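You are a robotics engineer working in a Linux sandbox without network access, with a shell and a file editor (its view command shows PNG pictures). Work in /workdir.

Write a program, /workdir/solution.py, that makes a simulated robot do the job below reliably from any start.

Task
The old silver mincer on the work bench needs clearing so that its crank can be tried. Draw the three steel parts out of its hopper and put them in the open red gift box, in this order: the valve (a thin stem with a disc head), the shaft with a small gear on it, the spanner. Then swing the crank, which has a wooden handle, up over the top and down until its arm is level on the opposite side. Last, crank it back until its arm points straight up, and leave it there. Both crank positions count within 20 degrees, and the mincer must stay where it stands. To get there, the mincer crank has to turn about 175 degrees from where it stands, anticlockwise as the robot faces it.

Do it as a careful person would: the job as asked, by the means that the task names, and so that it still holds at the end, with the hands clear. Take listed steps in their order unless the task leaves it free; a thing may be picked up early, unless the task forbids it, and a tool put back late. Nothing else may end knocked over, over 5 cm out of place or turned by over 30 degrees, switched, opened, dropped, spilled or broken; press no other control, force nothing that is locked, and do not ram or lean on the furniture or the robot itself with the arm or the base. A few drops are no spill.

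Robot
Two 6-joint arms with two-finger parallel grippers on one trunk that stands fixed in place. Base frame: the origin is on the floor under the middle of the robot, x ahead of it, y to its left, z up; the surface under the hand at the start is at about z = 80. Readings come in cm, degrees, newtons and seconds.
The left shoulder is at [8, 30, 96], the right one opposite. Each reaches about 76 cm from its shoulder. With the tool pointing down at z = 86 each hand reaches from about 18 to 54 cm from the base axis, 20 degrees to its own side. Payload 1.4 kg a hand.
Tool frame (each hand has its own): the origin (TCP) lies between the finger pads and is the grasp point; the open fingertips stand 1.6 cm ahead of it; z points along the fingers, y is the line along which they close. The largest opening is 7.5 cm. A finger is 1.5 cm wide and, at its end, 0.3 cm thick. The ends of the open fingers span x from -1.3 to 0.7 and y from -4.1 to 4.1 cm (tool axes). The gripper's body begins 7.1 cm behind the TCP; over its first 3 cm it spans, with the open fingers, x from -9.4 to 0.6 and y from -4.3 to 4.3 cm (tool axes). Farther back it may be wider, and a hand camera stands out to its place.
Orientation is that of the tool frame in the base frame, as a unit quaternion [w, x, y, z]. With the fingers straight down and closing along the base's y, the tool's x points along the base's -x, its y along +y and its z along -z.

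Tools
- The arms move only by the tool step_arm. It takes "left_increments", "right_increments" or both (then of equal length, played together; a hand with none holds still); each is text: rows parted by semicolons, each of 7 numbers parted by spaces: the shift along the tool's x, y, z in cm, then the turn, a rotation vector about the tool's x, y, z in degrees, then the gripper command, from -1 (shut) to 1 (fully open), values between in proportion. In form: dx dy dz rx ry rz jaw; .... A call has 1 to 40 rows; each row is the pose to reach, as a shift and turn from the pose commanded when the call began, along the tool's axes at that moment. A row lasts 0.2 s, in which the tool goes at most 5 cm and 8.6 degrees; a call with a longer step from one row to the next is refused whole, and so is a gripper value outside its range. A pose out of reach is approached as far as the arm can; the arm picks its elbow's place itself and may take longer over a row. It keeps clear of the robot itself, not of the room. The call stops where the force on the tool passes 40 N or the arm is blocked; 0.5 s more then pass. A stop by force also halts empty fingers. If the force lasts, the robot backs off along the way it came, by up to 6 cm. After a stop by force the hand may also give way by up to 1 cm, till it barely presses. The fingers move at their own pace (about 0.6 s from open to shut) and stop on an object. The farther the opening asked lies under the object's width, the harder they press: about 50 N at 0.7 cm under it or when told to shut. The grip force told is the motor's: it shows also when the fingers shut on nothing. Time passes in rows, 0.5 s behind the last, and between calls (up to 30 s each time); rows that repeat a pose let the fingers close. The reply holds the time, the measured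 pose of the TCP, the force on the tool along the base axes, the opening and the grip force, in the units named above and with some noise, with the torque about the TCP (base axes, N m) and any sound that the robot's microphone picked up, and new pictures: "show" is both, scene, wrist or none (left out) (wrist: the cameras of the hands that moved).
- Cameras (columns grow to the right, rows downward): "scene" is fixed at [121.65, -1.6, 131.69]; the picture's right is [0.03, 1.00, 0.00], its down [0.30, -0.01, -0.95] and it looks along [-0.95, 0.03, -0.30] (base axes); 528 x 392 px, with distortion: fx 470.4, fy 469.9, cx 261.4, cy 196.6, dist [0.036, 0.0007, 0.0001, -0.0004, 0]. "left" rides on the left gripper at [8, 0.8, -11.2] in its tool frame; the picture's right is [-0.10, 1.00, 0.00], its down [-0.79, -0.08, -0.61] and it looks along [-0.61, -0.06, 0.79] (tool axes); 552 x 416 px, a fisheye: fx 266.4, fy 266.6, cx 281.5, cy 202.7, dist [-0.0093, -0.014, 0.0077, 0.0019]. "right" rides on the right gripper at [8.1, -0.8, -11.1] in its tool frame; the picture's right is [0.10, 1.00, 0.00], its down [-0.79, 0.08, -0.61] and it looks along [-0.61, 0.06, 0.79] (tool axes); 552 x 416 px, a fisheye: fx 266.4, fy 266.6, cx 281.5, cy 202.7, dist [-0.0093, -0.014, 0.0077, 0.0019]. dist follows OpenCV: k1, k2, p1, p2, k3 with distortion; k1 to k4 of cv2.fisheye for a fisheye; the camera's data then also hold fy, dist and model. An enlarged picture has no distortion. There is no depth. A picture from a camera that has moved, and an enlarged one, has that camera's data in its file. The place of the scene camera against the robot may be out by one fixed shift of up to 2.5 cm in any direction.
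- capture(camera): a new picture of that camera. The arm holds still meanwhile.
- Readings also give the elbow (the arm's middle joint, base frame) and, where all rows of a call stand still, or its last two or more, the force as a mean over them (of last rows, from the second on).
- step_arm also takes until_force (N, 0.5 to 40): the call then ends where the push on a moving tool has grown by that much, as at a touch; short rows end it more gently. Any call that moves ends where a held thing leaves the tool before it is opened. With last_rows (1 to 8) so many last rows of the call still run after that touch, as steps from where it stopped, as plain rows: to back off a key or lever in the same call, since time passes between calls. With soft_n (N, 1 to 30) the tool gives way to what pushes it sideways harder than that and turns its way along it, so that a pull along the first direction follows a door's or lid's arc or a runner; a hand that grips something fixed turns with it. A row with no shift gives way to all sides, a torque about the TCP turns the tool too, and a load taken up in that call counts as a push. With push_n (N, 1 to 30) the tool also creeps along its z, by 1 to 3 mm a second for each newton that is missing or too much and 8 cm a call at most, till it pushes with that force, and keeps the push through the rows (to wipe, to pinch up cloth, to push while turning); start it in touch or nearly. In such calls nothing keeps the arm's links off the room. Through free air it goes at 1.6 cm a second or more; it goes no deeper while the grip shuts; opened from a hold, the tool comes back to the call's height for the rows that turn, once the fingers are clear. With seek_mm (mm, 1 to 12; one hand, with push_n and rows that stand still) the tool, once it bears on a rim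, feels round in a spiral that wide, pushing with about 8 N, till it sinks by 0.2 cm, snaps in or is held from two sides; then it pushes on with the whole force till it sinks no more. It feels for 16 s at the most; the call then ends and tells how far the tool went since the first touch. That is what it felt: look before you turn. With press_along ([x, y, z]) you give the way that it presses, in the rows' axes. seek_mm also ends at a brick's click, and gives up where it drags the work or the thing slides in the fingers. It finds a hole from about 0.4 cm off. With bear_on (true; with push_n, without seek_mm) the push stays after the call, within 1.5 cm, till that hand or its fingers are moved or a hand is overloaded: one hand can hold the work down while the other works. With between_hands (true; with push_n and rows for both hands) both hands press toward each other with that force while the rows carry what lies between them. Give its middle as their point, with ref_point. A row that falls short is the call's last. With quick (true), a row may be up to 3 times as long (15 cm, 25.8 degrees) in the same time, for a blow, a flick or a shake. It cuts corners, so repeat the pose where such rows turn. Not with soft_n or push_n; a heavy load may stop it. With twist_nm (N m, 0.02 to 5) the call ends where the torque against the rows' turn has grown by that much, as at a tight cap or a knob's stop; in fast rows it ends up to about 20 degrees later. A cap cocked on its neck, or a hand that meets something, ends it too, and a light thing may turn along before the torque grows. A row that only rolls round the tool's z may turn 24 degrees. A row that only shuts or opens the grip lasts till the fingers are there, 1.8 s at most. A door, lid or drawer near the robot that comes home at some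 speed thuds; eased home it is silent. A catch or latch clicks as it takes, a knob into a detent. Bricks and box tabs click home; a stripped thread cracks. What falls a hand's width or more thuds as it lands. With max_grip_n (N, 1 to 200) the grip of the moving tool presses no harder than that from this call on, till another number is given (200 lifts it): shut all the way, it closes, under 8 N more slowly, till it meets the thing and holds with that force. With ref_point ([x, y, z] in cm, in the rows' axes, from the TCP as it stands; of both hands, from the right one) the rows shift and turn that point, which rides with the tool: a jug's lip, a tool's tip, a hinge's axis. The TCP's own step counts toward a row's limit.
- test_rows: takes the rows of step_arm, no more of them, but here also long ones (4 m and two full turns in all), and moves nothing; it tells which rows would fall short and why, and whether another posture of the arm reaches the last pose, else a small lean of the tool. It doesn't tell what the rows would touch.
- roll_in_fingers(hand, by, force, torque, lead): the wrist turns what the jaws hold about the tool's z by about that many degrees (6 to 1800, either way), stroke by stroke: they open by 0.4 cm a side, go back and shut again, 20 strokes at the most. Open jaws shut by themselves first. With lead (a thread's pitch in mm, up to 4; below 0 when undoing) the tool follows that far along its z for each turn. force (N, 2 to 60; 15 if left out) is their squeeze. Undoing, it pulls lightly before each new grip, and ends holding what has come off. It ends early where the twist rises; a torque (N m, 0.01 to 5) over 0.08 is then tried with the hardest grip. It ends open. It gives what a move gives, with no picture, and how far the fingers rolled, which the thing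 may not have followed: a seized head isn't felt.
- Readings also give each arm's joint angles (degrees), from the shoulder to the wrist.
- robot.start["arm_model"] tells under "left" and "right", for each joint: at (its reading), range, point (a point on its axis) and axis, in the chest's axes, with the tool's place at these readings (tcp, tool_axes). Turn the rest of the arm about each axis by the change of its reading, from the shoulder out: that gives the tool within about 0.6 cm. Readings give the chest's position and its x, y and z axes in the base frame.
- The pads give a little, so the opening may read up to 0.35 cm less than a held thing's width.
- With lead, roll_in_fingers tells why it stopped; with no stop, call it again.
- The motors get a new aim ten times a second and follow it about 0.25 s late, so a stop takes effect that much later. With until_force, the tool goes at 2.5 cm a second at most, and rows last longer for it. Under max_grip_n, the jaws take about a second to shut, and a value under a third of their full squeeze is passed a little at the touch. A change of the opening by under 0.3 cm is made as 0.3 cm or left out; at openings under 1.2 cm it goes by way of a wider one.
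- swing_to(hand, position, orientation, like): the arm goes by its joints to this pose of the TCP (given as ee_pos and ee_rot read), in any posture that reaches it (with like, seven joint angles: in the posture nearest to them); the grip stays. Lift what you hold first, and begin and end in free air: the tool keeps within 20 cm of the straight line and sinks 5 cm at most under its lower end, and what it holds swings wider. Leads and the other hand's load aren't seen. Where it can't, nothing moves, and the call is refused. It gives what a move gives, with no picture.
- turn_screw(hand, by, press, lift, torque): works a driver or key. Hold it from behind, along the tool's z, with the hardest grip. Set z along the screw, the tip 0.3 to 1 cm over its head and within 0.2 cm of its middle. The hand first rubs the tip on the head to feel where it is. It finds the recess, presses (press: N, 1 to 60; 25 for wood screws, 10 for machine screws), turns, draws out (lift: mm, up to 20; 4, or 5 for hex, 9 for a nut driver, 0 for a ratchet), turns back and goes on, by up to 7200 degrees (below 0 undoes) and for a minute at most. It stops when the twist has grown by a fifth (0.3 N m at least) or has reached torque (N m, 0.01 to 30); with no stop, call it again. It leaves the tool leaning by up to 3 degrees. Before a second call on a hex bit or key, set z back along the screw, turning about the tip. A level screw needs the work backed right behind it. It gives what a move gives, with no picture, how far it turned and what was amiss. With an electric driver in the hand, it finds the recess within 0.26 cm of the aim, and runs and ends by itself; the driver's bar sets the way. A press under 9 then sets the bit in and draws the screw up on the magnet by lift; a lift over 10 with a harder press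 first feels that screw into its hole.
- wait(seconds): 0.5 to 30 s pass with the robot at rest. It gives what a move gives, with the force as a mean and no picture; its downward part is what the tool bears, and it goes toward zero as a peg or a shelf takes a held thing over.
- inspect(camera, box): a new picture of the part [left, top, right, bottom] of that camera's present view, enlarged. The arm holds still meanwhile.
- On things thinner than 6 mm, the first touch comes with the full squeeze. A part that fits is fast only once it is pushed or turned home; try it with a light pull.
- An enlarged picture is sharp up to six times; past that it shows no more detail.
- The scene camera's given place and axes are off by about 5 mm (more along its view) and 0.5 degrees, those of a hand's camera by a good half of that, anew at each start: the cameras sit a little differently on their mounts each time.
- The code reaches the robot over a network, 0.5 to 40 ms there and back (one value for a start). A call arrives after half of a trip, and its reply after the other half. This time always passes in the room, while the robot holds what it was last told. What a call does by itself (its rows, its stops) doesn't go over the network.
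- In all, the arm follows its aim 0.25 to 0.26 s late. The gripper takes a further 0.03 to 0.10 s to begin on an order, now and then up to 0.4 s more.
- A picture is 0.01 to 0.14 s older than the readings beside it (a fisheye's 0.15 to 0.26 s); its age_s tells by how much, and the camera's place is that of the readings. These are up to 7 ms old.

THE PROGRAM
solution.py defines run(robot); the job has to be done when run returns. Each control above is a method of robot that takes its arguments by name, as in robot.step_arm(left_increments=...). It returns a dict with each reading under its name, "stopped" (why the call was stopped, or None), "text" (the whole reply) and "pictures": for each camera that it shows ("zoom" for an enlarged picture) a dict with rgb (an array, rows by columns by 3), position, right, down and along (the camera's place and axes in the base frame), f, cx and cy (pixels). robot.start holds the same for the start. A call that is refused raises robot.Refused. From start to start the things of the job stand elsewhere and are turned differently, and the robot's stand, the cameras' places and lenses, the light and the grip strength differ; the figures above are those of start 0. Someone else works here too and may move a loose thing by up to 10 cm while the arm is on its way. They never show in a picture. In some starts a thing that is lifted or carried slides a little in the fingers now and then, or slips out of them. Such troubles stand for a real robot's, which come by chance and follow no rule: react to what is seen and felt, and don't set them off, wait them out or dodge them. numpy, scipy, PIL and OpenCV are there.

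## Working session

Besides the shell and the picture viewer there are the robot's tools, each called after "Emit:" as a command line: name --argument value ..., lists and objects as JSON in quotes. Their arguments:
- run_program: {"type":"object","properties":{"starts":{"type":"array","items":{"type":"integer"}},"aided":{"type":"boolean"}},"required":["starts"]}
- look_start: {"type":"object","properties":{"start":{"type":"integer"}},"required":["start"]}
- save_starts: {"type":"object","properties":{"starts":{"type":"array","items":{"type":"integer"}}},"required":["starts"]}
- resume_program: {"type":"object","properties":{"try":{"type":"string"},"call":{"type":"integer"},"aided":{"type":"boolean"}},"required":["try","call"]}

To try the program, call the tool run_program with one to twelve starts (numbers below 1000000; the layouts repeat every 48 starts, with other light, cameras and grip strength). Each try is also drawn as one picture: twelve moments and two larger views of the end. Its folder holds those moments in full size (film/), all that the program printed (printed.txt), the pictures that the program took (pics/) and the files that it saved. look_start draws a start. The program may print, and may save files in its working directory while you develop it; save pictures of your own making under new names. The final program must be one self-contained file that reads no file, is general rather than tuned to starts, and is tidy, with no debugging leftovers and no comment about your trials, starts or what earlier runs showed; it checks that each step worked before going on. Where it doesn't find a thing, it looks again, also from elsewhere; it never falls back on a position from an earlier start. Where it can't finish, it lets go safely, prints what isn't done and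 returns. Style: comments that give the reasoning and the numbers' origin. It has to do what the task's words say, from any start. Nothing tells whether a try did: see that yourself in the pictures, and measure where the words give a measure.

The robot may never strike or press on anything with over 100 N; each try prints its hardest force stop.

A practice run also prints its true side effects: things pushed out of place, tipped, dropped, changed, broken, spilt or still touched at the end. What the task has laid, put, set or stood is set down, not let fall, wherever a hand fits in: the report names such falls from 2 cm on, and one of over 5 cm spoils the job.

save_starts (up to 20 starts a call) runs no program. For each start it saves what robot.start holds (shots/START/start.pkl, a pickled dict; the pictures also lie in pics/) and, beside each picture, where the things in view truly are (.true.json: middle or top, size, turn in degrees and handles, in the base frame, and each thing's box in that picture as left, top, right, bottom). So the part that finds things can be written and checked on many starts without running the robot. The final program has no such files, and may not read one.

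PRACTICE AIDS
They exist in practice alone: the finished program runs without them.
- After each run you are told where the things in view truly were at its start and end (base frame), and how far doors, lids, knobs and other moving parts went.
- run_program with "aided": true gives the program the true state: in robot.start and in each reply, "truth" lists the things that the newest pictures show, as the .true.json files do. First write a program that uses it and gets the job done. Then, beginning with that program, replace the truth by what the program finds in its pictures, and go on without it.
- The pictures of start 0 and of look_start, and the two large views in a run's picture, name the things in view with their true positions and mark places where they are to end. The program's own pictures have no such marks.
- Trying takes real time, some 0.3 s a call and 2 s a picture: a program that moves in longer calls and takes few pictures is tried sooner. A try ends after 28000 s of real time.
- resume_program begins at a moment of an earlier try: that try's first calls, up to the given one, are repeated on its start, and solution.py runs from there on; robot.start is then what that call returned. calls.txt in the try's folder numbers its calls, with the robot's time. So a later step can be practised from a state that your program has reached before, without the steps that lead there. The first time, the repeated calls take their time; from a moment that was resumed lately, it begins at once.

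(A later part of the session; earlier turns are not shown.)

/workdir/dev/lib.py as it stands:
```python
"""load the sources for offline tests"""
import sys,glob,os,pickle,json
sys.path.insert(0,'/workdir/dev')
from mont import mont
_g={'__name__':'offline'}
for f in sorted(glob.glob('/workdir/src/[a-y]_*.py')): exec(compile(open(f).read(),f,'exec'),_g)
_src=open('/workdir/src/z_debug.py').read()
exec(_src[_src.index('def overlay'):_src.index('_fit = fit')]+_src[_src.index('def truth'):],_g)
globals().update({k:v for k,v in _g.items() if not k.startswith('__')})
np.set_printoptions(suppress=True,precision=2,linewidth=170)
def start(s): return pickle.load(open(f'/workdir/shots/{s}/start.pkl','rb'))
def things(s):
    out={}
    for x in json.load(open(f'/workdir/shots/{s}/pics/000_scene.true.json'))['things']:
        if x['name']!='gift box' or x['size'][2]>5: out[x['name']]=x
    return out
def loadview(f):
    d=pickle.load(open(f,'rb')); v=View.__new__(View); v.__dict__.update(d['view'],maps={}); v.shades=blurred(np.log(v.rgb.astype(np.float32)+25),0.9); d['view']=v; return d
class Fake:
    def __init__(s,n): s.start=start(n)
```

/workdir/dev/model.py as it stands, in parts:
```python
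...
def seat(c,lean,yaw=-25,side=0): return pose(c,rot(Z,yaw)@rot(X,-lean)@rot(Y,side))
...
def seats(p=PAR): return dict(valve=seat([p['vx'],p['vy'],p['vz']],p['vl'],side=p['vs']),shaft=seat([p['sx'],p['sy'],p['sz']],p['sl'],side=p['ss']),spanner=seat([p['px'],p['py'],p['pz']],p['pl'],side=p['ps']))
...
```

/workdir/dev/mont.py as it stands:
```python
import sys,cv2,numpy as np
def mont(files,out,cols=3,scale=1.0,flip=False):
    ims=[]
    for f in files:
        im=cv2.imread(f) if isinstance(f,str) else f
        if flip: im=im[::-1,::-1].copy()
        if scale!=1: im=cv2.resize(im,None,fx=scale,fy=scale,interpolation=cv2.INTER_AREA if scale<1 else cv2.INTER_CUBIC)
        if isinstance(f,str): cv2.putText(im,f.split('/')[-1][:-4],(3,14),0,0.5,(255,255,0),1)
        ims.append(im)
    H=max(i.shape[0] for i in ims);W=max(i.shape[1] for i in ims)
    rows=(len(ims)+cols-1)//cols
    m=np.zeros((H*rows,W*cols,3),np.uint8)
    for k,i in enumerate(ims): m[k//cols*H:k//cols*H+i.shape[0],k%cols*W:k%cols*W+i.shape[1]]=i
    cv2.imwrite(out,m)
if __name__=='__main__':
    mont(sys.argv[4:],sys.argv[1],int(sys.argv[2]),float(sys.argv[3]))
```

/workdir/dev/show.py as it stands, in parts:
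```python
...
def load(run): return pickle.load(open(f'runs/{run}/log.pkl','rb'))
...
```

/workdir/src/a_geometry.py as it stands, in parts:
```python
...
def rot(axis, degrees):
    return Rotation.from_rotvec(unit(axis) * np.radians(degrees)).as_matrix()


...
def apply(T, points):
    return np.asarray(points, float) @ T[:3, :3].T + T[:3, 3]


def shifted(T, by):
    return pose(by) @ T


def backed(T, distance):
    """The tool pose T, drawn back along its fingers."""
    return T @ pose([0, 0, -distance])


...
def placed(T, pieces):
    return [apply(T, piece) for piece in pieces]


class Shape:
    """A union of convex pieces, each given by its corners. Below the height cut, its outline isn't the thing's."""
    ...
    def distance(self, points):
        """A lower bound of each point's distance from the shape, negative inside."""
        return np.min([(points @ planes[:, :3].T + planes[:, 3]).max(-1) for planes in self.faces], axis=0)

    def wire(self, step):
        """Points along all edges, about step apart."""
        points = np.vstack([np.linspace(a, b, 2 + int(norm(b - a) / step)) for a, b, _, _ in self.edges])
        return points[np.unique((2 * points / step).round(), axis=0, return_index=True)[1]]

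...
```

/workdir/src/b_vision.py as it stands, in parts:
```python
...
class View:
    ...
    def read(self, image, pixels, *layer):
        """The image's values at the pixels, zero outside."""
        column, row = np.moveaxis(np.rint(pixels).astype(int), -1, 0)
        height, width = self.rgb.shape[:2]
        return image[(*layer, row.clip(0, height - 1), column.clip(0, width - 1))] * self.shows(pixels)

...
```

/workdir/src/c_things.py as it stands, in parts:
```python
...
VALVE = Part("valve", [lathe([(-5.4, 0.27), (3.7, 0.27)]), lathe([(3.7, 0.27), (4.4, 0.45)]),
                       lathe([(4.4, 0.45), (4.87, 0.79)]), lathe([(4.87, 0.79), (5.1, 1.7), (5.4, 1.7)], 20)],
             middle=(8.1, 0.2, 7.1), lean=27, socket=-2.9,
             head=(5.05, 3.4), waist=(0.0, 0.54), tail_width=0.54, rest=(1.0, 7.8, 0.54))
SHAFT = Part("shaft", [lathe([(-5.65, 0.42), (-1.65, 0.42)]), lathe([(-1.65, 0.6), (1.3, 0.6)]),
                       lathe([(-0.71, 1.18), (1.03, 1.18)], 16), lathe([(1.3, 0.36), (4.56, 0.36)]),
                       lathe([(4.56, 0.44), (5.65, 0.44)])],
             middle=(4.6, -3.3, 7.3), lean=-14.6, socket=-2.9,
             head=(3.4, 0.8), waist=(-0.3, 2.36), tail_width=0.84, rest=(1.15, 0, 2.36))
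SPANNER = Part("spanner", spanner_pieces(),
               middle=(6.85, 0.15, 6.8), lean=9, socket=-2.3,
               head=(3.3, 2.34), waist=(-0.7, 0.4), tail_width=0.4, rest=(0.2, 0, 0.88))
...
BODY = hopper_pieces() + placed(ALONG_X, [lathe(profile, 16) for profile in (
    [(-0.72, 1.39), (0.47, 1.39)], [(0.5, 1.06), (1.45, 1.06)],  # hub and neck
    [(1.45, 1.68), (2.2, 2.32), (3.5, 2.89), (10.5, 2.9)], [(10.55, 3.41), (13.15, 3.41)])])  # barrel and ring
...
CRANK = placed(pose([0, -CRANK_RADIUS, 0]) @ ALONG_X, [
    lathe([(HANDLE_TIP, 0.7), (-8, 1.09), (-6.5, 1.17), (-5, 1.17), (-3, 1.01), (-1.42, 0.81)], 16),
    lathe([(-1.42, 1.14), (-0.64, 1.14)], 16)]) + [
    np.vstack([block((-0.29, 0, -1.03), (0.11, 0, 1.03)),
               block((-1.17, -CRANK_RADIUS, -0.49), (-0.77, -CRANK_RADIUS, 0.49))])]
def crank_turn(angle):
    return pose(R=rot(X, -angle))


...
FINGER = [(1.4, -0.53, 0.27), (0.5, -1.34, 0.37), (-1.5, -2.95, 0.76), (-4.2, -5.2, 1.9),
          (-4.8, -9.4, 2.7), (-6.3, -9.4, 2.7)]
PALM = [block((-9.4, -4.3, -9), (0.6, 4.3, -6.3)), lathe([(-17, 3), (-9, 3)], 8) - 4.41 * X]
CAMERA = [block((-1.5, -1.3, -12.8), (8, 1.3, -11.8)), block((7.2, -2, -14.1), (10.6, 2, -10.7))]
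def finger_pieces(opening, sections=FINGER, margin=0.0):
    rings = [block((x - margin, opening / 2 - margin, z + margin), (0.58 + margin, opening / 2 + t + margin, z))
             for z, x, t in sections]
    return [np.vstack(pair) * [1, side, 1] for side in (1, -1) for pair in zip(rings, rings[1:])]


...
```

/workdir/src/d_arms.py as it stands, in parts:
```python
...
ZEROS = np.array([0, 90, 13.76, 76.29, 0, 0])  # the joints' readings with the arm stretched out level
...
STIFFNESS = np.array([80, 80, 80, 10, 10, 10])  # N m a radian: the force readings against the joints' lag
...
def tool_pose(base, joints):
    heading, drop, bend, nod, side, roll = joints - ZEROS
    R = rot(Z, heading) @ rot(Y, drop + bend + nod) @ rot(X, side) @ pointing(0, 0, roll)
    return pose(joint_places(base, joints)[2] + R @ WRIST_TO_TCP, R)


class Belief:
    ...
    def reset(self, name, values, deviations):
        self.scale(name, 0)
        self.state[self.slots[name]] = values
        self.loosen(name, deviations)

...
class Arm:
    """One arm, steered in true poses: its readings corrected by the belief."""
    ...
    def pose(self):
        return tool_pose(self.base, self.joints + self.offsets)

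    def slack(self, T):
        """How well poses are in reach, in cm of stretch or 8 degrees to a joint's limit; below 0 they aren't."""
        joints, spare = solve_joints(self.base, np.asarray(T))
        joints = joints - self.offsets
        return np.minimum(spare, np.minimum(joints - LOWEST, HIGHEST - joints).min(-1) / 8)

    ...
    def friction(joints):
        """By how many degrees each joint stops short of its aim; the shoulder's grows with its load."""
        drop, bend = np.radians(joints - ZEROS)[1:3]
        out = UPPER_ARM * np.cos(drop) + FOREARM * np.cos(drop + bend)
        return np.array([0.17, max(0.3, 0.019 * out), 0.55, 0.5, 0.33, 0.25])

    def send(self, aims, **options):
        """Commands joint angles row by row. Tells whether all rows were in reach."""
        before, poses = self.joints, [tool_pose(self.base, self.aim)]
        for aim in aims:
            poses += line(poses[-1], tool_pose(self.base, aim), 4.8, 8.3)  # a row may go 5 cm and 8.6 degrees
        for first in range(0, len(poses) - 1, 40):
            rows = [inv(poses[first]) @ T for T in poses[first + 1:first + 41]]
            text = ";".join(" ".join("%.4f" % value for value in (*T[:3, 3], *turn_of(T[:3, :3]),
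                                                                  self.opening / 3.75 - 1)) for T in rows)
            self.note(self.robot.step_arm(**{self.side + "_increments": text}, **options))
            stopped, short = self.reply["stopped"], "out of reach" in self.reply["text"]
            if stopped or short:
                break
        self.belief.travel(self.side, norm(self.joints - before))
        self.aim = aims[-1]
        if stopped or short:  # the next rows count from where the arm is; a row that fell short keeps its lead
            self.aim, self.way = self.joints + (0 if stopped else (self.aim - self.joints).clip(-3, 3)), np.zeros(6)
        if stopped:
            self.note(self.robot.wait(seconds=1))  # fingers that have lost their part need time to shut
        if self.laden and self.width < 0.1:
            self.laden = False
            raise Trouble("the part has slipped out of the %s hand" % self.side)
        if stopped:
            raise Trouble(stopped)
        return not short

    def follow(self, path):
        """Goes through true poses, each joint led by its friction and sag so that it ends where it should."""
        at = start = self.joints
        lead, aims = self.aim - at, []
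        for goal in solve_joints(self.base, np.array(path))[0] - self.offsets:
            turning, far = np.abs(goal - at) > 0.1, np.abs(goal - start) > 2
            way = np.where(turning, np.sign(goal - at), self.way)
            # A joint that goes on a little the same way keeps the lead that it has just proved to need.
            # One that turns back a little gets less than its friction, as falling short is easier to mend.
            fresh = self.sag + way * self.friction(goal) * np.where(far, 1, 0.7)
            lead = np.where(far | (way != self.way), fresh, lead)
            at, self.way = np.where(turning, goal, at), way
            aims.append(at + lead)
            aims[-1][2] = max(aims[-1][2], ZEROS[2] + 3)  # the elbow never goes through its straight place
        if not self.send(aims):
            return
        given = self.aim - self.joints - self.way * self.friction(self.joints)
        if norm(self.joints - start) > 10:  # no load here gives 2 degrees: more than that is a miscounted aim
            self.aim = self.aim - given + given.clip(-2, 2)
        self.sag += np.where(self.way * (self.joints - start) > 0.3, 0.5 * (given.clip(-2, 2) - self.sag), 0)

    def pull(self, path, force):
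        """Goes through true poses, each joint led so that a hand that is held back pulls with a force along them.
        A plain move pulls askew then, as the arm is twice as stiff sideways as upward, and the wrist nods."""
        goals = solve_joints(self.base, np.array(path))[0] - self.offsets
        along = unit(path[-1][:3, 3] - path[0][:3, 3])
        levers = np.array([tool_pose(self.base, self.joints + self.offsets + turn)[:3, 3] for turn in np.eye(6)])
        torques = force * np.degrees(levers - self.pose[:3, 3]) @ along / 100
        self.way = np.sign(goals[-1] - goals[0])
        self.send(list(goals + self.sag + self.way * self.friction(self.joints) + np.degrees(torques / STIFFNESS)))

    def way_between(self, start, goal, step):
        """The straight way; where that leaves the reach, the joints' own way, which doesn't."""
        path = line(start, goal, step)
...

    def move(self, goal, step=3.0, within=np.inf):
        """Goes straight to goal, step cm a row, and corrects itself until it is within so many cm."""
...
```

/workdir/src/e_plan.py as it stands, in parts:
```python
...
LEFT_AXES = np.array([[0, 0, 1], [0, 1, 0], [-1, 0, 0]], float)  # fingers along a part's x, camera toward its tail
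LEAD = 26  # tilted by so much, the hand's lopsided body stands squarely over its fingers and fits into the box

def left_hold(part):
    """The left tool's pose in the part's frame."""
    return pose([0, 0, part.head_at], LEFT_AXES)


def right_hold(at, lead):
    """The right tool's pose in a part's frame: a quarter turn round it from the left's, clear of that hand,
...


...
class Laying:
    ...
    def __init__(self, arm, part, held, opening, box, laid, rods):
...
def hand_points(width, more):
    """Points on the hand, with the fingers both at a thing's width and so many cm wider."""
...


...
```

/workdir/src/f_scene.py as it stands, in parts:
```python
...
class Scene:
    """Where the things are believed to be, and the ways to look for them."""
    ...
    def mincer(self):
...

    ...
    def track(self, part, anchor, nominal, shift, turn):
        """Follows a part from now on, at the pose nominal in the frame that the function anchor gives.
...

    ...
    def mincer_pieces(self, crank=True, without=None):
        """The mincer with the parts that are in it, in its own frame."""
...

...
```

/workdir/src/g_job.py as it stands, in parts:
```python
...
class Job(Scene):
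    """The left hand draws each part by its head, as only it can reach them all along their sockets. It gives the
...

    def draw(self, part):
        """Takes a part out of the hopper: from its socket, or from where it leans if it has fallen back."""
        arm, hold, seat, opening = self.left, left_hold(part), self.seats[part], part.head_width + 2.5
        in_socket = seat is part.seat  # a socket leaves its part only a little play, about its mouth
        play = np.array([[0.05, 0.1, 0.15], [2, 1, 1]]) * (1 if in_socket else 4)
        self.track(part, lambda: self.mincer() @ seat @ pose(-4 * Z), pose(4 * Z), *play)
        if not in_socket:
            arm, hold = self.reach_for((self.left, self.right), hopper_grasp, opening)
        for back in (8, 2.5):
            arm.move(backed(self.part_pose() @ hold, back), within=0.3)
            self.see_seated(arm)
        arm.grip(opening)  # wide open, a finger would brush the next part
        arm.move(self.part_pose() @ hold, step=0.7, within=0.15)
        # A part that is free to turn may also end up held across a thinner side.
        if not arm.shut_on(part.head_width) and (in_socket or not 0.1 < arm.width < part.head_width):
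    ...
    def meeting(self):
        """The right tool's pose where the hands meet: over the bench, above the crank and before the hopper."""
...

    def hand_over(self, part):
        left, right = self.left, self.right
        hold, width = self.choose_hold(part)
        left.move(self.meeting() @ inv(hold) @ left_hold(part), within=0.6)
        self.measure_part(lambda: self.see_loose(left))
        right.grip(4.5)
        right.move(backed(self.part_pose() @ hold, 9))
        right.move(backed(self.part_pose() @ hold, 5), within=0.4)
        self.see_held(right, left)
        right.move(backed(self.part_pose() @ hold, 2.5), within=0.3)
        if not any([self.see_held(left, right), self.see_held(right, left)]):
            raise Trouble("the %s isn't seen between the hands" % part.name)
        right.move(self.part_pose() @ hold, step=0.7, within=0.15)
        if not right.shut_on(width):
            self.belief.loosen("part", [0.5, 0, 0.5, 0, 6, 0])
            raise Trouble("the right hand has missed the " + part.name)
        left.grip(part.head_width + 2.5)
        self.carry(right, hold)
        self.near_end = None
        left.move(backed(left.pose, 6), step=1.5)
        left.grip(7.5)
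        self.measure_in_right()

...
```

```bash
cd /workdir && for d in runs/02[3-5]*; do echo -n "$(basename $d): "; awk '/> hand_over/{n=$3; f=1} f&&/fit .* see_loose/{sub(/.*d \[/,""); gsub(/[\[\]]/,""); printf "%s dz %5.2f r %4.1f %4.1f | ", substr(n,1,2), $3, $4, $5; f=0}' $d/log.txt; echo; done
```

```text
023_start108: va dz  0.11 r  1.4  1.3 | sh dz  0.16 r -1.5 -0.9 | sp dz  0.06 r  3.2  0.3 | 
023_start109: va dz  0.12 r  2.1  2.7 | sh dz  0.25 r  0.3  1.0 | sp dz  0.19 r -1.2 -0.2 | 
023_start110: 
023_start111: va dz  0.20 r  1.7  1.2 | sh dz  0.14 r  0.1  0.6 | sp dz  0.22 r  0.7  1.4 | 
023_start113: va dz  0.47 r  3.1  0.9 | sh dz  0.08 r -0.8 -0.1 | sp dz  0.31 r  0.4  0.7 | 
023_start115: 
023_start116: va dz  0.18 r  1.6  1.7 | sh dz -0.07 r -0.8 -0.4 | sp dz  0.22 r  2.0  0.8 | 
023_start117: va dz  0.31 r  0.5  0.8 | sh dz -0.31 r  1.6  2.0 | sp dz  0.25 r  0.1  0.1 | 
023_start119: va dz  0.13 r  1.1  0.2 | sh dz  0.15 r  0.6  0.4 | sp dz  0.27 r  0.7  0.6 | 
023_start120: va dz  0.20 r  1.9  1.6 | sh dz  0.28 r -0.9  0.2 | sp dz  0.28 r  0.4 -0.2 | 
023_start121: va dz -0.06 r  3.4 -0.7 | sh dz  0.18 r -0.0  0.1 | sp dz  0.09 r -0.5  0.8 | 
023_start55: va dz  0.18 r  2.3  2.6 | sh dz  0.16 r -0.6  0.8 | sp dz  0.53 r -0.6  1.3 | 
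024_start110: va dz  0.25 r  0.8  2.4 | sh dz -0.47 r  2.5  2.9 | sp dz  0.31 r -1.0  0.0 | 
024_start115: va dz  0.31 r  1.8  2.0 | sh dz  0.14 r -0.9  0.0 | sp dz  0.56 r  1.0  1.7 | 
024_start116: va dz  0.30 r  1.8  2.0 | sh dz  0.28 r -1.1 -0.5 | sp dz  0.18 r  2.5  1.8 | 
024_start117: va dz  0.20 r  0.8  1.6 | sh dz  0.12 r -0.8  0.5 | sp dz  0.04 r -0.1  0.7 | 
024_start119: va dz -0.28 r  6.0 -4.0 | sh dz  0.21 r  0.4  0.3 | sp dz  0.09 r  0.8  0.3 | 
024_start55: va dz  0.12 r  2.3  4.6 | sh dz  0.21 r -1.4 -0.0 | sp dz -0.42 r  3.9 -3.0 | 
025_start117: va dz  0.10 r  2.0  1.8 | sh dz -0.01 r -1.1  0.0 | sp dz  0.43 r -0.5  0.7 | 
025_start119: va dz  0.13 r  0.8  1.3 | sh dz  0.02 r -0.6 -0.5 | sp dz  0.27 r -0.1  0.6 | 
025_start122: va dz  0.21 r  3.1  1.9 | sh dz  0.13 r -0.3  0.0 | sp dz  0.36 r  1.4  0.7 | 
025_start123: va dz  0.12 r  2.2  2.2 | sh dz  0.25 r -0.6 -0.2 | sp dz  0.23 r  1.5  1.8 | 
025_start124: va dz  0.06 r -1.7  0.2 | sh dz  0.03 r  0.5  0.7 | sp dz  0.11 r  0.1 -0.7 | 
025_start125: va dz  0.17 r  1.2  2.4 | sh dz -0.66 r -0.5 -0.0 | sp dz  0.09 r -2.0 -0.1 | 
025_start126: va dz  0.09 r  1.8  1.5 | sh dz -0.05 r -1.2 -0.9 | sp dz  0.04 r -0.8 -0.5 | 
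025_start136: va dz  0.18 r  0.7  0.8 | sh dz  0.20 r -0.2 -0.1 | sp dz  0.14 r -0.2  0.8 | 
```

```bash
cd /workdir/dev && cat > u11.py <<'E'
from lib import *
class A:
    base=np.array([6,30,96.]); offsets=np.zeros(6); slack=Arm.slack
sp=Shape(placed(SPANNER.seat,SPANNER.shape.pieces)+placed(SHAFT.seat,SHAFT.shape.pieces))
for th in (-15,0,15,30):
  for lead in (0,10,15,20,25,30):
    # largest margin with clearance 0.45
    best=None
    for m in np.arange(0.5,2.2,0.05):
        x0=0.58-m*np.cos(np.radians(lead)); z0=min(0.0,1.2-m*np.sin(np.radians(lead)))
        H=pose([0,0,5.25],rot(Z,th)@LEFT_AXES@rot(Y,-lead if 0 else lead*SG if (SG:=-1) else 0))@pose([-x0,0,-z0])
        if H[2,2]>0: H=pose([0,0,5.25],rot(Z,th)@LEFT_AXES@rot(Y,lead))@pose([-x0,0,-z0])
        pts=Shape(sum((finger_pieces(w,FINGER[:4]) for w in (3.3,3.9,4.5,5.2)),[])).wire(0.1)
        c=sp.distance(apply(VALVE.seat@H,pts)).min()
        if c>=0.45: best=(m,H)
    if best is None: print(th,lead,'none'); continue
    m,H=best; out='th %3d lead %2d m %.2f |'%(th,lead,m)
    for px in (55.2,60.2,65.2):
        for py in (10.1,5.1,0.1):
            T=pose([px,py,90.7])@VALVE.seat; G=T@H
            out+=' %4.1f/%4.1f'%(A().slack(G),A().slack(shifted(G,5*T[:3,2])))
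    print(out)
E
python u11.py
```

```text
-15 0 none
th -15 lead 10 m 0.55 |  6.4/ 6.1  6.8/ 6.8  7.0/ 7.5  6.3/ 4.6  6.0/ 4.2  4.9/ 3.3  1.9/-0.1  1.3/-0.5  0.2/-1.4
th -15 lead 15 m 0.55 |  6.1/ 5.8  6.8/ 6.5  7.5/ 6.3  5.3/ 3.1  4.7/ 2.7  3.7/ 1.8  0.5/-1.6 -0.0/-2.0 -1.0/-2.8
th -15 lead 20 m 0.55 |  5.9/ 5.6  6.6/ 5.5  6.7/ 4.7  3.7/ 1.3  3.2/ 1.0  2.2/ 0.2 -1.0/-3.3 -1.5/-3.6 -2.5/-4.4
th -15 lead 25 m 0.55 |  5.7/ 3.8  6.0/ 3.6  5.0/ 2.8  1.9/-0.6  1.4/-0.9  0.5/-1.6 -2.8/-5.2 -3.3/-5.5 -4.1/-6.1
th -15 lead 30 m 0.55 |  4.5/ 1.7  4.1/ 1.5  3.1/ 0.8 -0.1/-2.8 -0.5/-2.9 -1.4/-3.6 -4.7/-7.3 -5.1/-7.5 -5.9/-8.1
th   0 lead  0 m 0.55 |  5.7/ 6.8  5.8/ 7.0  6.1/ 7.2  6.5/ 7.7  6.7/ 7.1  7.0/ 5.8  5.0/ 3.2  4.1/ 2.4  2.7/ 1.3
th   0 lead 10 m 0.60 |  7.9/ 8.2  8.1/ 8.9  8.3/ 7.7  7.4/ 5.2  6.5/ 4.5  5.1/ 3.3  2.7/ 0.6  1.8/-0.1  0.6/-1.1
th   0 lead 15 m 0.70 |  8.3/ 8.0  9.0/ 7.3  8.2/ 6.2  6.0/ 3.6  5.1/ 2.9  3.8/ 1.9  1.3/-1.0  0.5/-1.6 -0.7/-2.6
th   0 lead 20 m 0.70 |  8.0/ 6.2  7.9/ 5.5  6.6/ 4.5  4.3/ 1.8  3.5/ 1.2  2.2/ 0.2 -0.4/-2.7 -1.1/-3.3 -2.3/-4.2
th   0 lead 25 m 0.80 |  7.0/ 4.3  6.2/ 3.7  4.9/ 2.7  2.5/-0.1  1.7/-0.6  0.6/-1.6 -2.1/-4.6 -2.8/-5.1 -3.9/-6.0
th   0 lead 30 m 0.85 |  5.0/ 2.2  4.3/ 1.7  3.1/ 0.8  0.5/-2.1 -0.2/-2.6 -1.3/-3.5 -4.0/-6.6 -4.7/-7.0 -5.7/-7.9
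th  15 lead  0 m 0.60 |  7.2/ 8.4  7.4/ 8.6  7.8/ 8.7  7.9/ 7.3  7.9/ 6.1  6.0/ 4.5  4.7/ 2.7  3.4/ 1.7  1.7/ 0.2
th  15 lead 10 m 0.75 |  9.3/ 8.8  9.6/ 7.7  8.0/ 6.1  6.8/ 4.5  5.5/ 3.4  3.8/ 2.0  2.2/ 0.0  1.0/-0.9 -0.5/-2.3
th  15 lead 15 m 1.05 |  9.8/ 7.3  8.5/ 6.3  6.8/ 4.8  5.4/ 3.0  4.2/ 2.0  2.6/ 0.7  0.9/-1.4 -0.3/-2.3 -1.8/-3.6
th  15 lead 20 m 1.15 |  8.2/ 5.6  7.0/ 4.6  5.3/ 3.2  3.8/ 1.3  2.7/ 0.4  1.1/-0.9 -0.7/-3.1 -1.8/-3.9 -3.2/-5.2
th  15 lead 25 m 1.25 |  6.4/ 3.7  5.3/ 2.8  3.7/ 1.5  2.1/-0.5  1.0/-1.4 -0.5/-2.6 -2.4/-4.9 -3.4/-5.7 -4.8/-6.8
th  15 lead 30 m 1.35 |  4.6/ 1.8  3.5/ 1.0  2.0/-0.3  0.2/-2.4 -0.8/-3.2 -2.2/-4.4 -4.3/-6.8 -5.2/-7.5 -6.5/-8.6
th  30 lead  0 m 0.70 |  8.2/ 8.5  7.5/ 7.8  6.9/ 5.7  7.2/ 5.2  5.4/ 3.7  3.3/ 1.8  2.7/ 0.8  1.1/-0.6 -0.9/-2.4
th  30 lead 10 m 1.00 |  9.0/ 6.6  7.3/ 5.1  5.1/ 3.3  4.7/ 2.5  3.1/ 1.1  1.1/-0.7  0.3/-1.8 -1.2/-3.1 -3.0/-4.8
th  30 lead 15 m 1.15 |  7.6/ 5.1  5.9/ 3.7  3.8/ 1.9  3.3/ 1.0  1.8/-0.3 -0.1/-2.0 -1.1/-3.3 -2.5/-4.5 -4.3/-6.1
th  30 lead 20 m 1.30 |  6.1/ 3.5  4.5/ 2.2  2.5/ 0.5  1.8/-0.6  0.4/-1.9 -1.5/-3.5 -2.6/-4.9 -3.9/-6.0 -5.6/-7.6
th  30 lead 25 m 1.45 |  4.5/ 1.8  3.0/ 0.6  1.1/-1.0  0.2/-2.3 -1.2/-3.5 -2.9/-5.0 -4.2/-6.6 -5.4/-7.6 -7.1/-9.1
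th  30 lead 30 m 1.60 |  2.8/ 0.1  1.4/-1.1 -0.4/-2.6 -1.5/-4.1 -2.8/-5.1 -4.4/-6.6 -5.8/-8.3 -7.0/-9.3 -8.6/-10.7
```

```bash
cd /workdir && cat dev/fs.py; for r in 025_start123 024_start119 025_start124; do grep -E "fit .*(see_held|see_loose)" runs/$r/log.txt | head -7 | cut -c1-110; done
```

```text
import sys,glob; sys.path.insert(0,'/workdir/dev')
from mont import mont
import cv2,pickle
run=glob.glob('/workdir/runs/%s*'%sys.argv[1])[0]; cols=int(sys.argv[2]); sc=float(sys.argv[3]); ims=[]
def get(n):
    import os; f=f"{run}/f{n:03d}.jpg"; im=cv2.imread(f) if os.path.exists(f) else None
    if im is None:
        try: d=pickle.load(open(f'{run}/v{n:03d}.pkl','rb'))
        except FileNotFoundError: return None
        im=d['view']['rgb'][::-1,::-1,::-1].copy(); cv2.putText(im,'v%d %s %s'%(n,d['side'],d['who']),(3,14),0,.5,(255,255,0),1)
    return im
for a in sys.argv[4:]:
    if '-' in a:
        lo,hi=map(int,a.split('-')); ims+=[cv2.imread(f) for f in sorted(glob.glob(run+'/f*.jpg')) if lo<=int(f[-7:-4])<=hi]
    else: ims.append(get(int(a)))
mont([i for i in ims if i is not None],'/workdir/dev/m.png',cols,sc)
  fit 21 see_loose q 0.59 n 208 score 91 d [-0.2   0.34  0.12] [ 2.21  2.24 -1.48] chi 0.7 (0.7s)
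  fit 23 see_held q 0.51 n 298 score 107 d [-1.43  0.01  0.28] [-0.06  0.35 -0.25] chi 3.0 (0.9s)
  fit 24 see_held q 0.57 n 116 score 48 d [ 0.08 -0.03  0.13] [ 0.73 -0.13 -0.63] chi 1.2 (0.1s)
  fit 25 see_held q 0.64 n 180 score 87 d [-0.1   0.18  0.02] [-0.44  0.01  0.52] chi 2.4 (0.2s)
  fit 27 see_held q 0.58 n 160 score 63 d [ 0.07 -0.48 -0.4 ] [-2.1   0.89 -0.46] chi 12.5 (0.6s)
  fit 28 see_held q 0.59 n 200 score 88 d [ 0.04  0.   -0.04] [ 0.24  0.02 -0.09] chi 0.5 (0.2s)
  fit 30 see_held q 0.51 n 319 score 113 d [-0.11 -0.07 -0.46] [-0.3   1.01  1.61] chi 3.8 (2.1s)
  fit 21 see_loose q 0.63 n 209 score 93 d [ 0.32  0.8  -0.28] [ 6.03 -3.99 -2.11] chi 14.4 (0.6s)
  fit 23 see_held q 0.53 n 256 score 93 d [-1.51 -0.44 -0.16] [-0.78 -1.26 -0.07] chi 5.9 (0.8s)
  fit 24 see_held q 0.58 n 169 score 71 d [-0.22  0.06 -0.  ] [-0.77 -0.35  1.33] chi 3.1 (0.2s)
  fit 26 see_held q 0.00 n 0 score 0 d [ 0. -0. -0.] [-0. -0.  0.] chi 0.0 (0.6s)
  fit 27 see_held q 0.62 n 204 score 96 d [ 0.08 -0.   -0.05] [ 0.42 -0.04 -0.29] chi 1.4 (0.2s)
  fit 29 see_held q 0.50 n 340 score 118 d [-0.16 -0.2  -0.12] [-0.2  -0.09  0.07] chi 4.3 (0.9s)
  fit 30 see_held q 0.54 n 165 score 63 d [-0.16  0.05  0.03] [ 0.11 -0.27  0.23] chi 2.4 (0.2s)
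  fit 21 see_loose q 0.59 n 201 score 87 d [-0.09 -0.06  0.06] [-1.74  0.25  0.32] chi 0.7 (1.2s)
  fit 23 see_held q 0.49 n 265 score 88 d [ 1.18 -0.81  0.87] [-1.88 -0.31  0.25] chi 4.4 (1.2s)
  fit 24 see_held q 0.65 n 112 score 55 d [ 0.33 -0.13  0.12] [-0.04  0.63  0.2 ] chi 2.2 (0.1s)
  fit 25 see_held q 0.52 n 145 score 52 d [0.08 0.15 0.12] [-0.96 -0.59  0.81] chi 2.4 (0.3s)
  fit 27 see_held q 0.59 n 161 score 60 d [ 0.08  0.26 -0.03] [-1.27  3.15  1.24] chi 22.2 (0.6s)
  fit 28 see_held q 0.61 n 198 score 90 d [-0.   -0.02 -0.09] [ 0.31 -0.26 -0.16] chi 1.1 (0.2s)
  fit 30 see_held q 0.52 n 314 score 116 d [ 0.03 -0.09 -0.08] [-0.93  0.9  -0.09] chi 0.8 (0.9s)
```

```bash
cd /workdir && python - <<'E'
import sys; sys.path.insert(0,'dev')
from mont import mont
import cv2
ims=[cv2.imread('runs/%s/f%03d.jpg'%a) for a in (('025_start123',23),('024_start119',23),('025_start124',23),('025_start123',19),('024_start119',19),('025_start124',19))]
mont(ims,'dev/m.png',3,0.9)
E
```

```text
(no output)
```

View /workdir/dev/m.png

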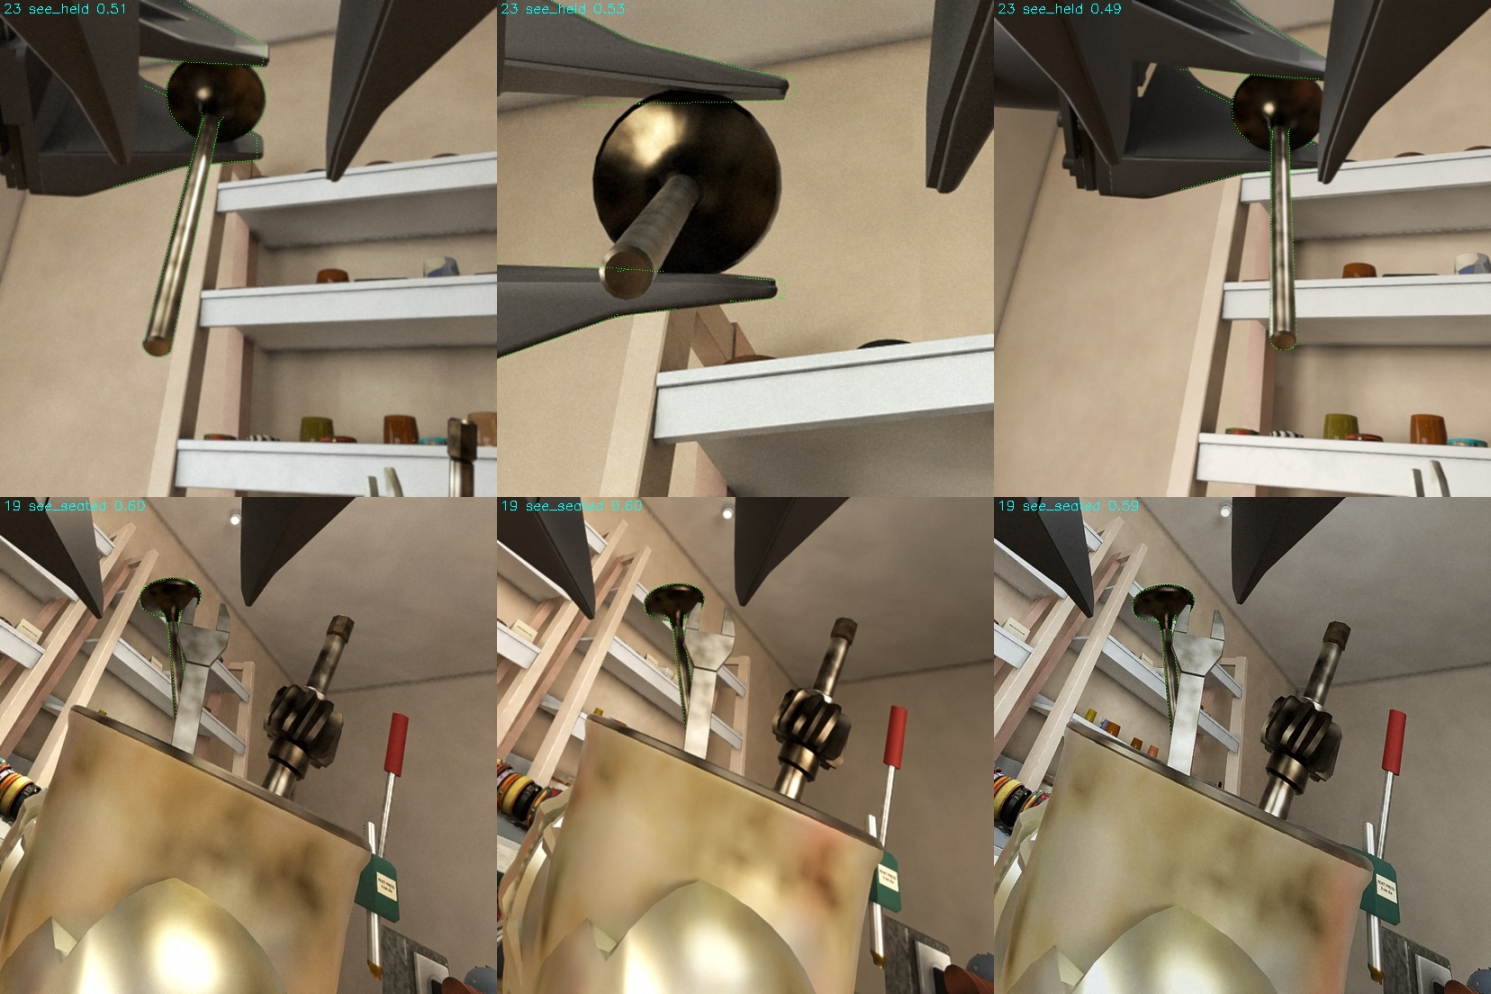

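```bash
cd /workdir/dev && cat > u11.py <<'E'
from lib import *
from scipy.spatial import cKDTree
class A:
    base=np.array([6,30,96.]); offsets=np.zeros(6); slack=Arm.slack
def dense(pieces,n=30000):
    rng=np.random.default_rng(0); out=[]
    for p in pieces:
        tri=p[ConvexHull(p).simplices]; w=rng.dirichlet([.5,.5,.5],(len(tri),n//len(tri)//4+20)); out.append(np.einsum('tkj,tji->tki',w,tri).reshape(-1,3))
    return np.vstack(out)
sp=dense(placed(SPANNER.seat,SPANNER.shape.pieces)); outer=apply(inv(SPANNER.seat),sp)[:,1]<0
sh=dense(placed(SHAFT.seat,SHAFT.shape.pieces))
hand=Shape(PALM+CAMERA).wire(.5); body=Shape(BODY+placed(crank_turn(5.7),CRANK)+placed(SHAFT.seat,SHAFT.shape.pieces))
for lead in (0,5,10,15,20,25,30):
    T0=VALVE.seat@pose(R=rot(Z,lead))
    H=pose([0,0,5.05-0.03*lead],LEFT_AXES@rot(Y,lead))
    pts=np.vstack([dense(finger_pieces(w,FINGER[:4]),8000) for w in (3.3,3.9,4.5,5.2,5.9)]); tree=cKDTree(apply(T0@H,pts))
    rim=apply(inv(H),5.25*Z); m=(0.58-rim[0])/np.cos(np.radians(lead))
    out='lead %2d m %.2f rim %s jaw2 %.2f jaw1 %.2f shaft %.1f body %.1f|'%(lead,m,rim[[0,2]],tree.query(sp[outer])[0].min(),tree.query(sp[~outer])[0].min(),tree.query(sh)[0].min(),min(body.distance(apply(backed(T0@H,b),hand)).min() for b in (0,2,4,8)))
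    for px in (55.2,60.2,65.2):
        for py in (10.1,5.1,0.1):
            T=pose([px,py,90.7])@T0; G=T@H
            out+=' %4.1f'%(A().slack(shifted(G,5*T[:3,2])))
    print(out)
E
python u11.py
```

```text
lead  0 m 0.78 rim [-0.2  0. ] jaw2 0.52 jaw1 0.37 shaft 3.9 body 1.9|  6.8  6.9  7.2  7.6  7.2  5.9  3.3  2.5  1.3
lead  5 m 0.93 rim [-0.35 -0.03] jaw2 0.47 jaw1 0.43 shaft 3.7 body 2.8|  8.4  8.5  8.8  6.7  5.8  4.5  2.1  1.3  0.1
lead 10 m 1.09 rim [-0.49 -0.09] jaw2 0.44 jaw1 0.51 shaft 3.5 body 3.7|  9.4  8.4  7.0  5.0  4.1  2.7  0.5 -0.3 -1.6
lead 15 m 1.25 rim [-0.63 -0.17] jaw2 0.44 jaw1 0.61 shaft 3.3 body 4.6|  7.3  6.3  4.8  3.0  2.1  0.7 -1.4 -2.3 -3.6
lead 20 m 1.42 rim [-0.75 -0.27] jaw2 0.47 jaw1 0.72 shaft 3.3 body 4.1|  5.0  3.9  2.4  0.8 -0.2 -1.6 -3.6 -4.5 -5.8
lead 25 m 1.59 rim [-0.86 -0.4 ] jaw2 0.53 jaw1 0.84 shaft 3.3 body 3.8|  2.6  1.4 -0.1 -1.6 -2.7 -4.1 -5.9 -6.9 -8.3
lead 30 m 1.77 rim [-0.95 -0.55] jaw2 0.61 jaw1 0.96 shaft 3.6 body 3.7|  0.0 -1.1 -2.7 -4.1 -5.2 -6.6 -8.4 -9.4 -10.8
```

```bash
cd /workdir && python - <<'E'
import re
def sub(f,a,b):
    s=open(f).read(); assert s.count(a)==1,(f,a,s.count(a)); open(f,'w').write(s.replace(a,b))
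sub('src/e_plan.py','''def left_hold(part):
    """The left tool's pose in the part's frame."""
    return pose([0, 0, part.head_at], LEFT_AXES)
''','''def left_hold(part, dip=0):
    """The left tool's pose in the part's frame. Fingers that dip by some degrees take the part lower down,
    and yet pass as high over the spanner's jaw, which stands 1.6 cm before the valve."""
    return pose([0, 0, part.head_at - 1.6 * np.radians(dip)], LEFT_AXES @ rot(Y, dip))
''')
sub('src/g_job.py','''        arm, hold, seat, opening = self.left, left_hold(part), self.seats[part], part.head_width + 2.5
        in_socket = seat is part.seat  # a socket leaves its part only a little play, about its mouth
        play = np.array([[0.05, 0.1, 0.15], [2, 1, 1]]) * (1 if in_socket else 4)
        self.track(part, lambda: self.mincer() @ seat @ pose(-4 * Z), pose(4 * Z), *play)
''','''        seat, opening = self.seats[part], part.head_width + 2.5
        in_socket = seat is part.seat  # a socket leaves its part only a little play, about its mouth
        play = np.array([[0.05, 0.1, 0.15], [2, 1, 1]]) * (1 if in_socket else 4)
        dip = self.valve_dip() if part is VALVE and in_socket else 0
        self.track(part, lambda: self.mincer() @ seat @ pose(-4 * Z), pose(4 * Z, rot(Z, dip)), *play)
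        arm, hold = self.left, left_hold(part, dip)
''')
sub('src/g_job.py','''    def draw(self, part):
''','''    def valve_dip(self):
        """The more the fingers dip, and come from the spanner's side by as much, the more pad is under the valve's
        thin rim: 0.8 cm with none, 1.4 cm with 20 degrees. But the arm still has to reach for the pull."""
        pulled = self.mincer() @ VALVE.seat @ pose(5 * Z)
        return next((dip for dip in (20, 15, 10, 5)
                     if self.left.slack(pulled @ pose(R=rot(Z, dip)) @ left_hold(VALVE, dip)) > 0.7), 0)

    def draw(self, part):
''')
sub('src/g_job.py','''left.move(self.meeting() @ inv(hold) @ left_hold(part), within=0.6)''','''left.move(self.meeting() @ inv(hold) @ inv(self.nominal), within=0.6)''')
sub('src/d_arms.py','''            aims[-1][2] = max(aims[-1][2], ZEROS[2] + 3)  # the elbow never goes through its straight place
''','')
sub('src/d_arms.py','''        before, poses = self.joints, [tool_pose(self.base, self.aim)]
        for aim in aims:
''','''        before, poses, aims = self.joints, [tool_pose(self.base, self.aim)], np.array(aims)
        aims[:, 2] = np.maximum(aims[:, 2], ZEROS[2] + 3)  # the elbow never goes through its straight place
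        for aim in aims:
''')
sub('src/d_arms.py','self.send(list(goals + self.sag + self.way * self.friction(self.joints) + np.degrees(torques / STIFFNESS)))','self.send(goals + self.sag + self.way * self.friction(self.joints) + np.degrees(torques / STIFFNESS))')
E
cat > dev/u12.py <<'E'
from lib import *
j=Job.__new__(Job); Scene.__init__(j,Fake(0)); j.belief.state[:24]=0
for px in (55.2,60.2,65.2):
  for py in (10.1,5.1,0.1):
    j.belief.reset('mincer',[px,py,90.7,0],.1); dip=j.valve_dip(); arm=j.left
    T=j.mincer()@VALVE.seat@pose(R=rot(Z,dip)); hold=left_hold(VALVE,dip); start=T@hold; way=T[:3,2]
    top = shifted(start, 10.5 / way[2] * way)
    c=max(((back,tip) for back in (0,2,4,6) for tip in (0,8,16)),key=lambda c:min(arm.slack(backed(top,c[0])@pose(R=rot(Y,-c[1]))),1))
    top=backed(top,c[0])@pose(R=rot(Y,-c[1]))
    ob=Shape(placed(j.mincer(),j.mincer_pieces(without=VALVE))); pts=apply(inv(hold),VALVE.shape.wire(.3))
    p1=arm.way_between(shifted(start,4*way),top,.7); p2=arm.way_between(top,backed(top,8),1)
    out='%s %s dip %2d top %s slack %.1f room %.1f %.1f'%(px,py,dip,c,arm.slack(p1).min(),min(ob.distance(apply(P,pts)).min() for P in p1),min(ob.distance(apply(P,pts)).min() for P in p2))
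    for h in (right_hold(0,LEAD),right_hold(-4.2,55)):
        M=j.meeting()@inv(h)@hold; p3=arm.way_between(p2[-1],M,1)
        rh=Shape(placed(j.meeting(),finger_pieces(4.5)+PALM+CAMERA))
        out+=' | meet slack %.1f room %.1f hands %.1f'%(arm.slack(M),min(ob.distance(apply(P,np.vstack([pts,Shape(PALM+CAMERA).wire(1)]))).min() for P in p3),rh.distance(apply(M,hand_points(3.4,2.5))).min())
    print(out)
E
cd dev; python u12.py
```

```text
55.2 10.1 dip 20 top (0, 8) slack 3.9 room 0.7 2.2 | meet slack 6.4 room 4.9 hands 1.3 | meet slack 4.1 room 5.0 hands 5.9
55.2 5.1 dip 20 top (0, 8) slack 3.0 room 0.7 2.2 | meet slack 7.2 room 4.9 hands 1.3 | meet slack 4.8 room 5.0 hands 5.9
55.2 0.1 dip 20 top (0, 8) slack 1.7 room 0.7 2.2 | meet slack 8.0 room 4.9 hands 1.3 | meet slack 5.6 room 5.0 hands 5.9
60.2 10.1 dip 20 top (0, 16) slack 1.4 room 0.8 2.2 | meet slack 6.2 room 3.9 hands 1.3 | meet slack 4.0 room 4.0 hands 5.9
60.2 5.1 dip 15 top (0, 8) slack 1.2 room 0.7 2.0 | meet slack 7.1 room 5.2 hands 1.5 | meet slack 5.2 room 5.3 hands 6.1
60.2 0.1 dip 10 top (0, 8) slack 2.0 room 0.7 1.9 | meet slack 8.1 room 5.3 hands 1.6 | meet slack 6.5 room 5.4 hands 6.3
65.2 10.1 dip  5 top (0, 8) slack 1.0 room 0.7 1.7 | meet slack 6.6 room 5.4 hands 1.4 | meet slack 5.4 room 5.5 hands 6.3
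65.2 5.1 dip  5 top (0, 16) slack 1.8 room 0.8 1.4 | meet slack 7.4 room 3.9 hands 1.4 | meet slack 6.2 room 4.1 hands 6.3
65.2 0.1 dip  0 top (0, 16) slack 1.5 room 0.8 1.3 | meet slack 8.4 room 3.8 hands 1.3 | meet slack 7.1 room 3.9 hands 5.5
```

```bash
cd /workdir && grep -nE "^> search_|^DIST|find_part" runs/026_start122/log.txt | head -44 | cut -c1-90 | tr '\n' ';'; echo; grep -nE "^> search_h|^DIST|find_part|see_loose" runs/026_start7/log.txt | awk '/search_hopper spanner/{f=1} f' | head -14 | cut -c1-130
```

```text
72:> find_part valve;73:> search_bench left [65.88  6.   80.  ] valve;76:DIST 30 0.02 [71.56 17.19 81.01];78:DIST 31 0.00 [71.46 16.03 81.01];82:> search_hopper valve;85:DIST 34 0.01 [60.61  4.44 96.78];87:DIST 35 0.00 [59.39  1.12 99.89];91:> search_bench right [65.88  6.   80.  ] valve;94:DIST 38 0.01 [74.07 16.1  81.03];96:DIST 39 0.00 [73.99 15.82 81.02];100:> search_bench right [ 65.88 -12.    80.  ] valve;103:DIST 42 0.00 [ 56.06 -19.6   80.99];105:DIST 43 0.00 [ 56.07 -20.66  80.99];109:> search_bench left [65.88 24.   80.  ] valve;112:DIST 46 0.03 [70.06 23.02 81.01];114:DIST 47 0.00 [69.99 22.43 81.  ];118:> search_bench left [47.88  6.   80.  ] valve;121:DIST 50 0.00 [47.81 -4.38 81.  ];123:DIST 51 0.00 [47.81 -3.75 80.99];127:> search_bench left [ 65.88 -12.    80.  ] valve;130:DIST 54 0.00 [ 55.41 -23.    80.99];132:DIST 55 0.00 [ 55.85 -22.44  80.98];136:> search_bench right [ 47.88 -12.    80.  ] valve;139:DIST 58 0.00 [39.8  -1.92 81.02];141:DIST 59 0.00 [39.78 -0.71 81.03];145:> search_bench left [47.88 24.   80.  ] valve;148:DIST 62 0.00 [38.66 14.93 80.94];150:DIST 63 0.00 [38.68 12.4  81.  ];154:> search_bench right [65.88 24.   80.  ] valve;157:DIST 66 0.02 [74.38 16.04 81.01];159:DIST 67 0.00 [74.29 16.18 81.02];163:> search_box_for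 valve;165:> search_floor valve;166:DIST 70 0.07 [ 60.96 -42.44  82.07];168:DIST 71 0.00 [ 61.02 -41.78  82.08];174:> search_bench right [47.88  6.   80.  ] valve;177:DIST 74 0.00 [40.07  7.83 81.02];179:DIST 75 0.00 [40.05  8.76 81.04];183:> search_bench right [ 65.88 -30.    80.  ] valve;186:DIST 78 0.01 [ 75.05 -17.49  80.98];188:DIST 79 0.03 [ 74.99 -16.83  81.  ];192:> search_bench left [65.88 42.   80.  ] valve;195:DIST 82 0.01 [78.02 33.24 81.  ];197:DIST 83 0.01 [78.23 33.   81.02];
333:> search_hopper spanner
336:DIST 103 0.17 [62.77  3.07 94.97]
338:DIST 104 0.02 [62.68  2.19 96.41]
340:  fit 106 see_loose q 0.39 n 132 score 32 d [-0.37 -0.69  0.1 ] [-2.96  1.18 -2.17] chi 0.6 (0.7s)
343:  fit 108 see_loose q 0.32 n 216 score 24 d [-1.48  1.53  1.42] [-4.05  3.04 -5.04] chi 25.1 (0.7s)
348:NOTE find_part ('spanner at [61.46  3.32 96.02] axis [-0.92  0.21  0.32]', 'seated')
380:> find_part spanner
384:DIST 125 0.00 [56.36 -1.64 80.22]
386:DIST 126 0.00 [55.29 -1.65 80.19]
390:> search_hopper spanner
393:DIST 129 0.17 [64.11  2.44 94.67]
395:DIST 130 0.03 [62.4   2.48 95.38]
397:  fit 132 see_loose q 0.52 n 89 score 33 d [0.1  0.18 0.05] [ 0.18 -0.01 -0.54] chi 0.0 (1.3s)
400:  fit 134 see_loose q 0.21 n 102 score 6 d [-0.55 -0.05 -0.37] [-1.83  1.7  -7.4 ] chi 1.6 (0.6s)
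```

```bash
cd /workdir && python - <<'E'
import sys; sys.path.insert(0,'dev')
from mont import mont
import cv2,pickle
def v(r,n): return pickle.load(open('runs/%s/v%03d.pkl'%(r,n),'rb'))['view']['rgb'][::-1,::-1,::-1].copy()
def f(r,n): return cv2.imread('runs/%s/f%03d.jpg'%(r,n))
a,b='026_start122','026_start7'
mont([v(a,28),v(a,48),v(a,36),f(b,103),f(b,108),f(b,134)],'dev/m.png',3,0.85)
E
```

```text
(no output)
```

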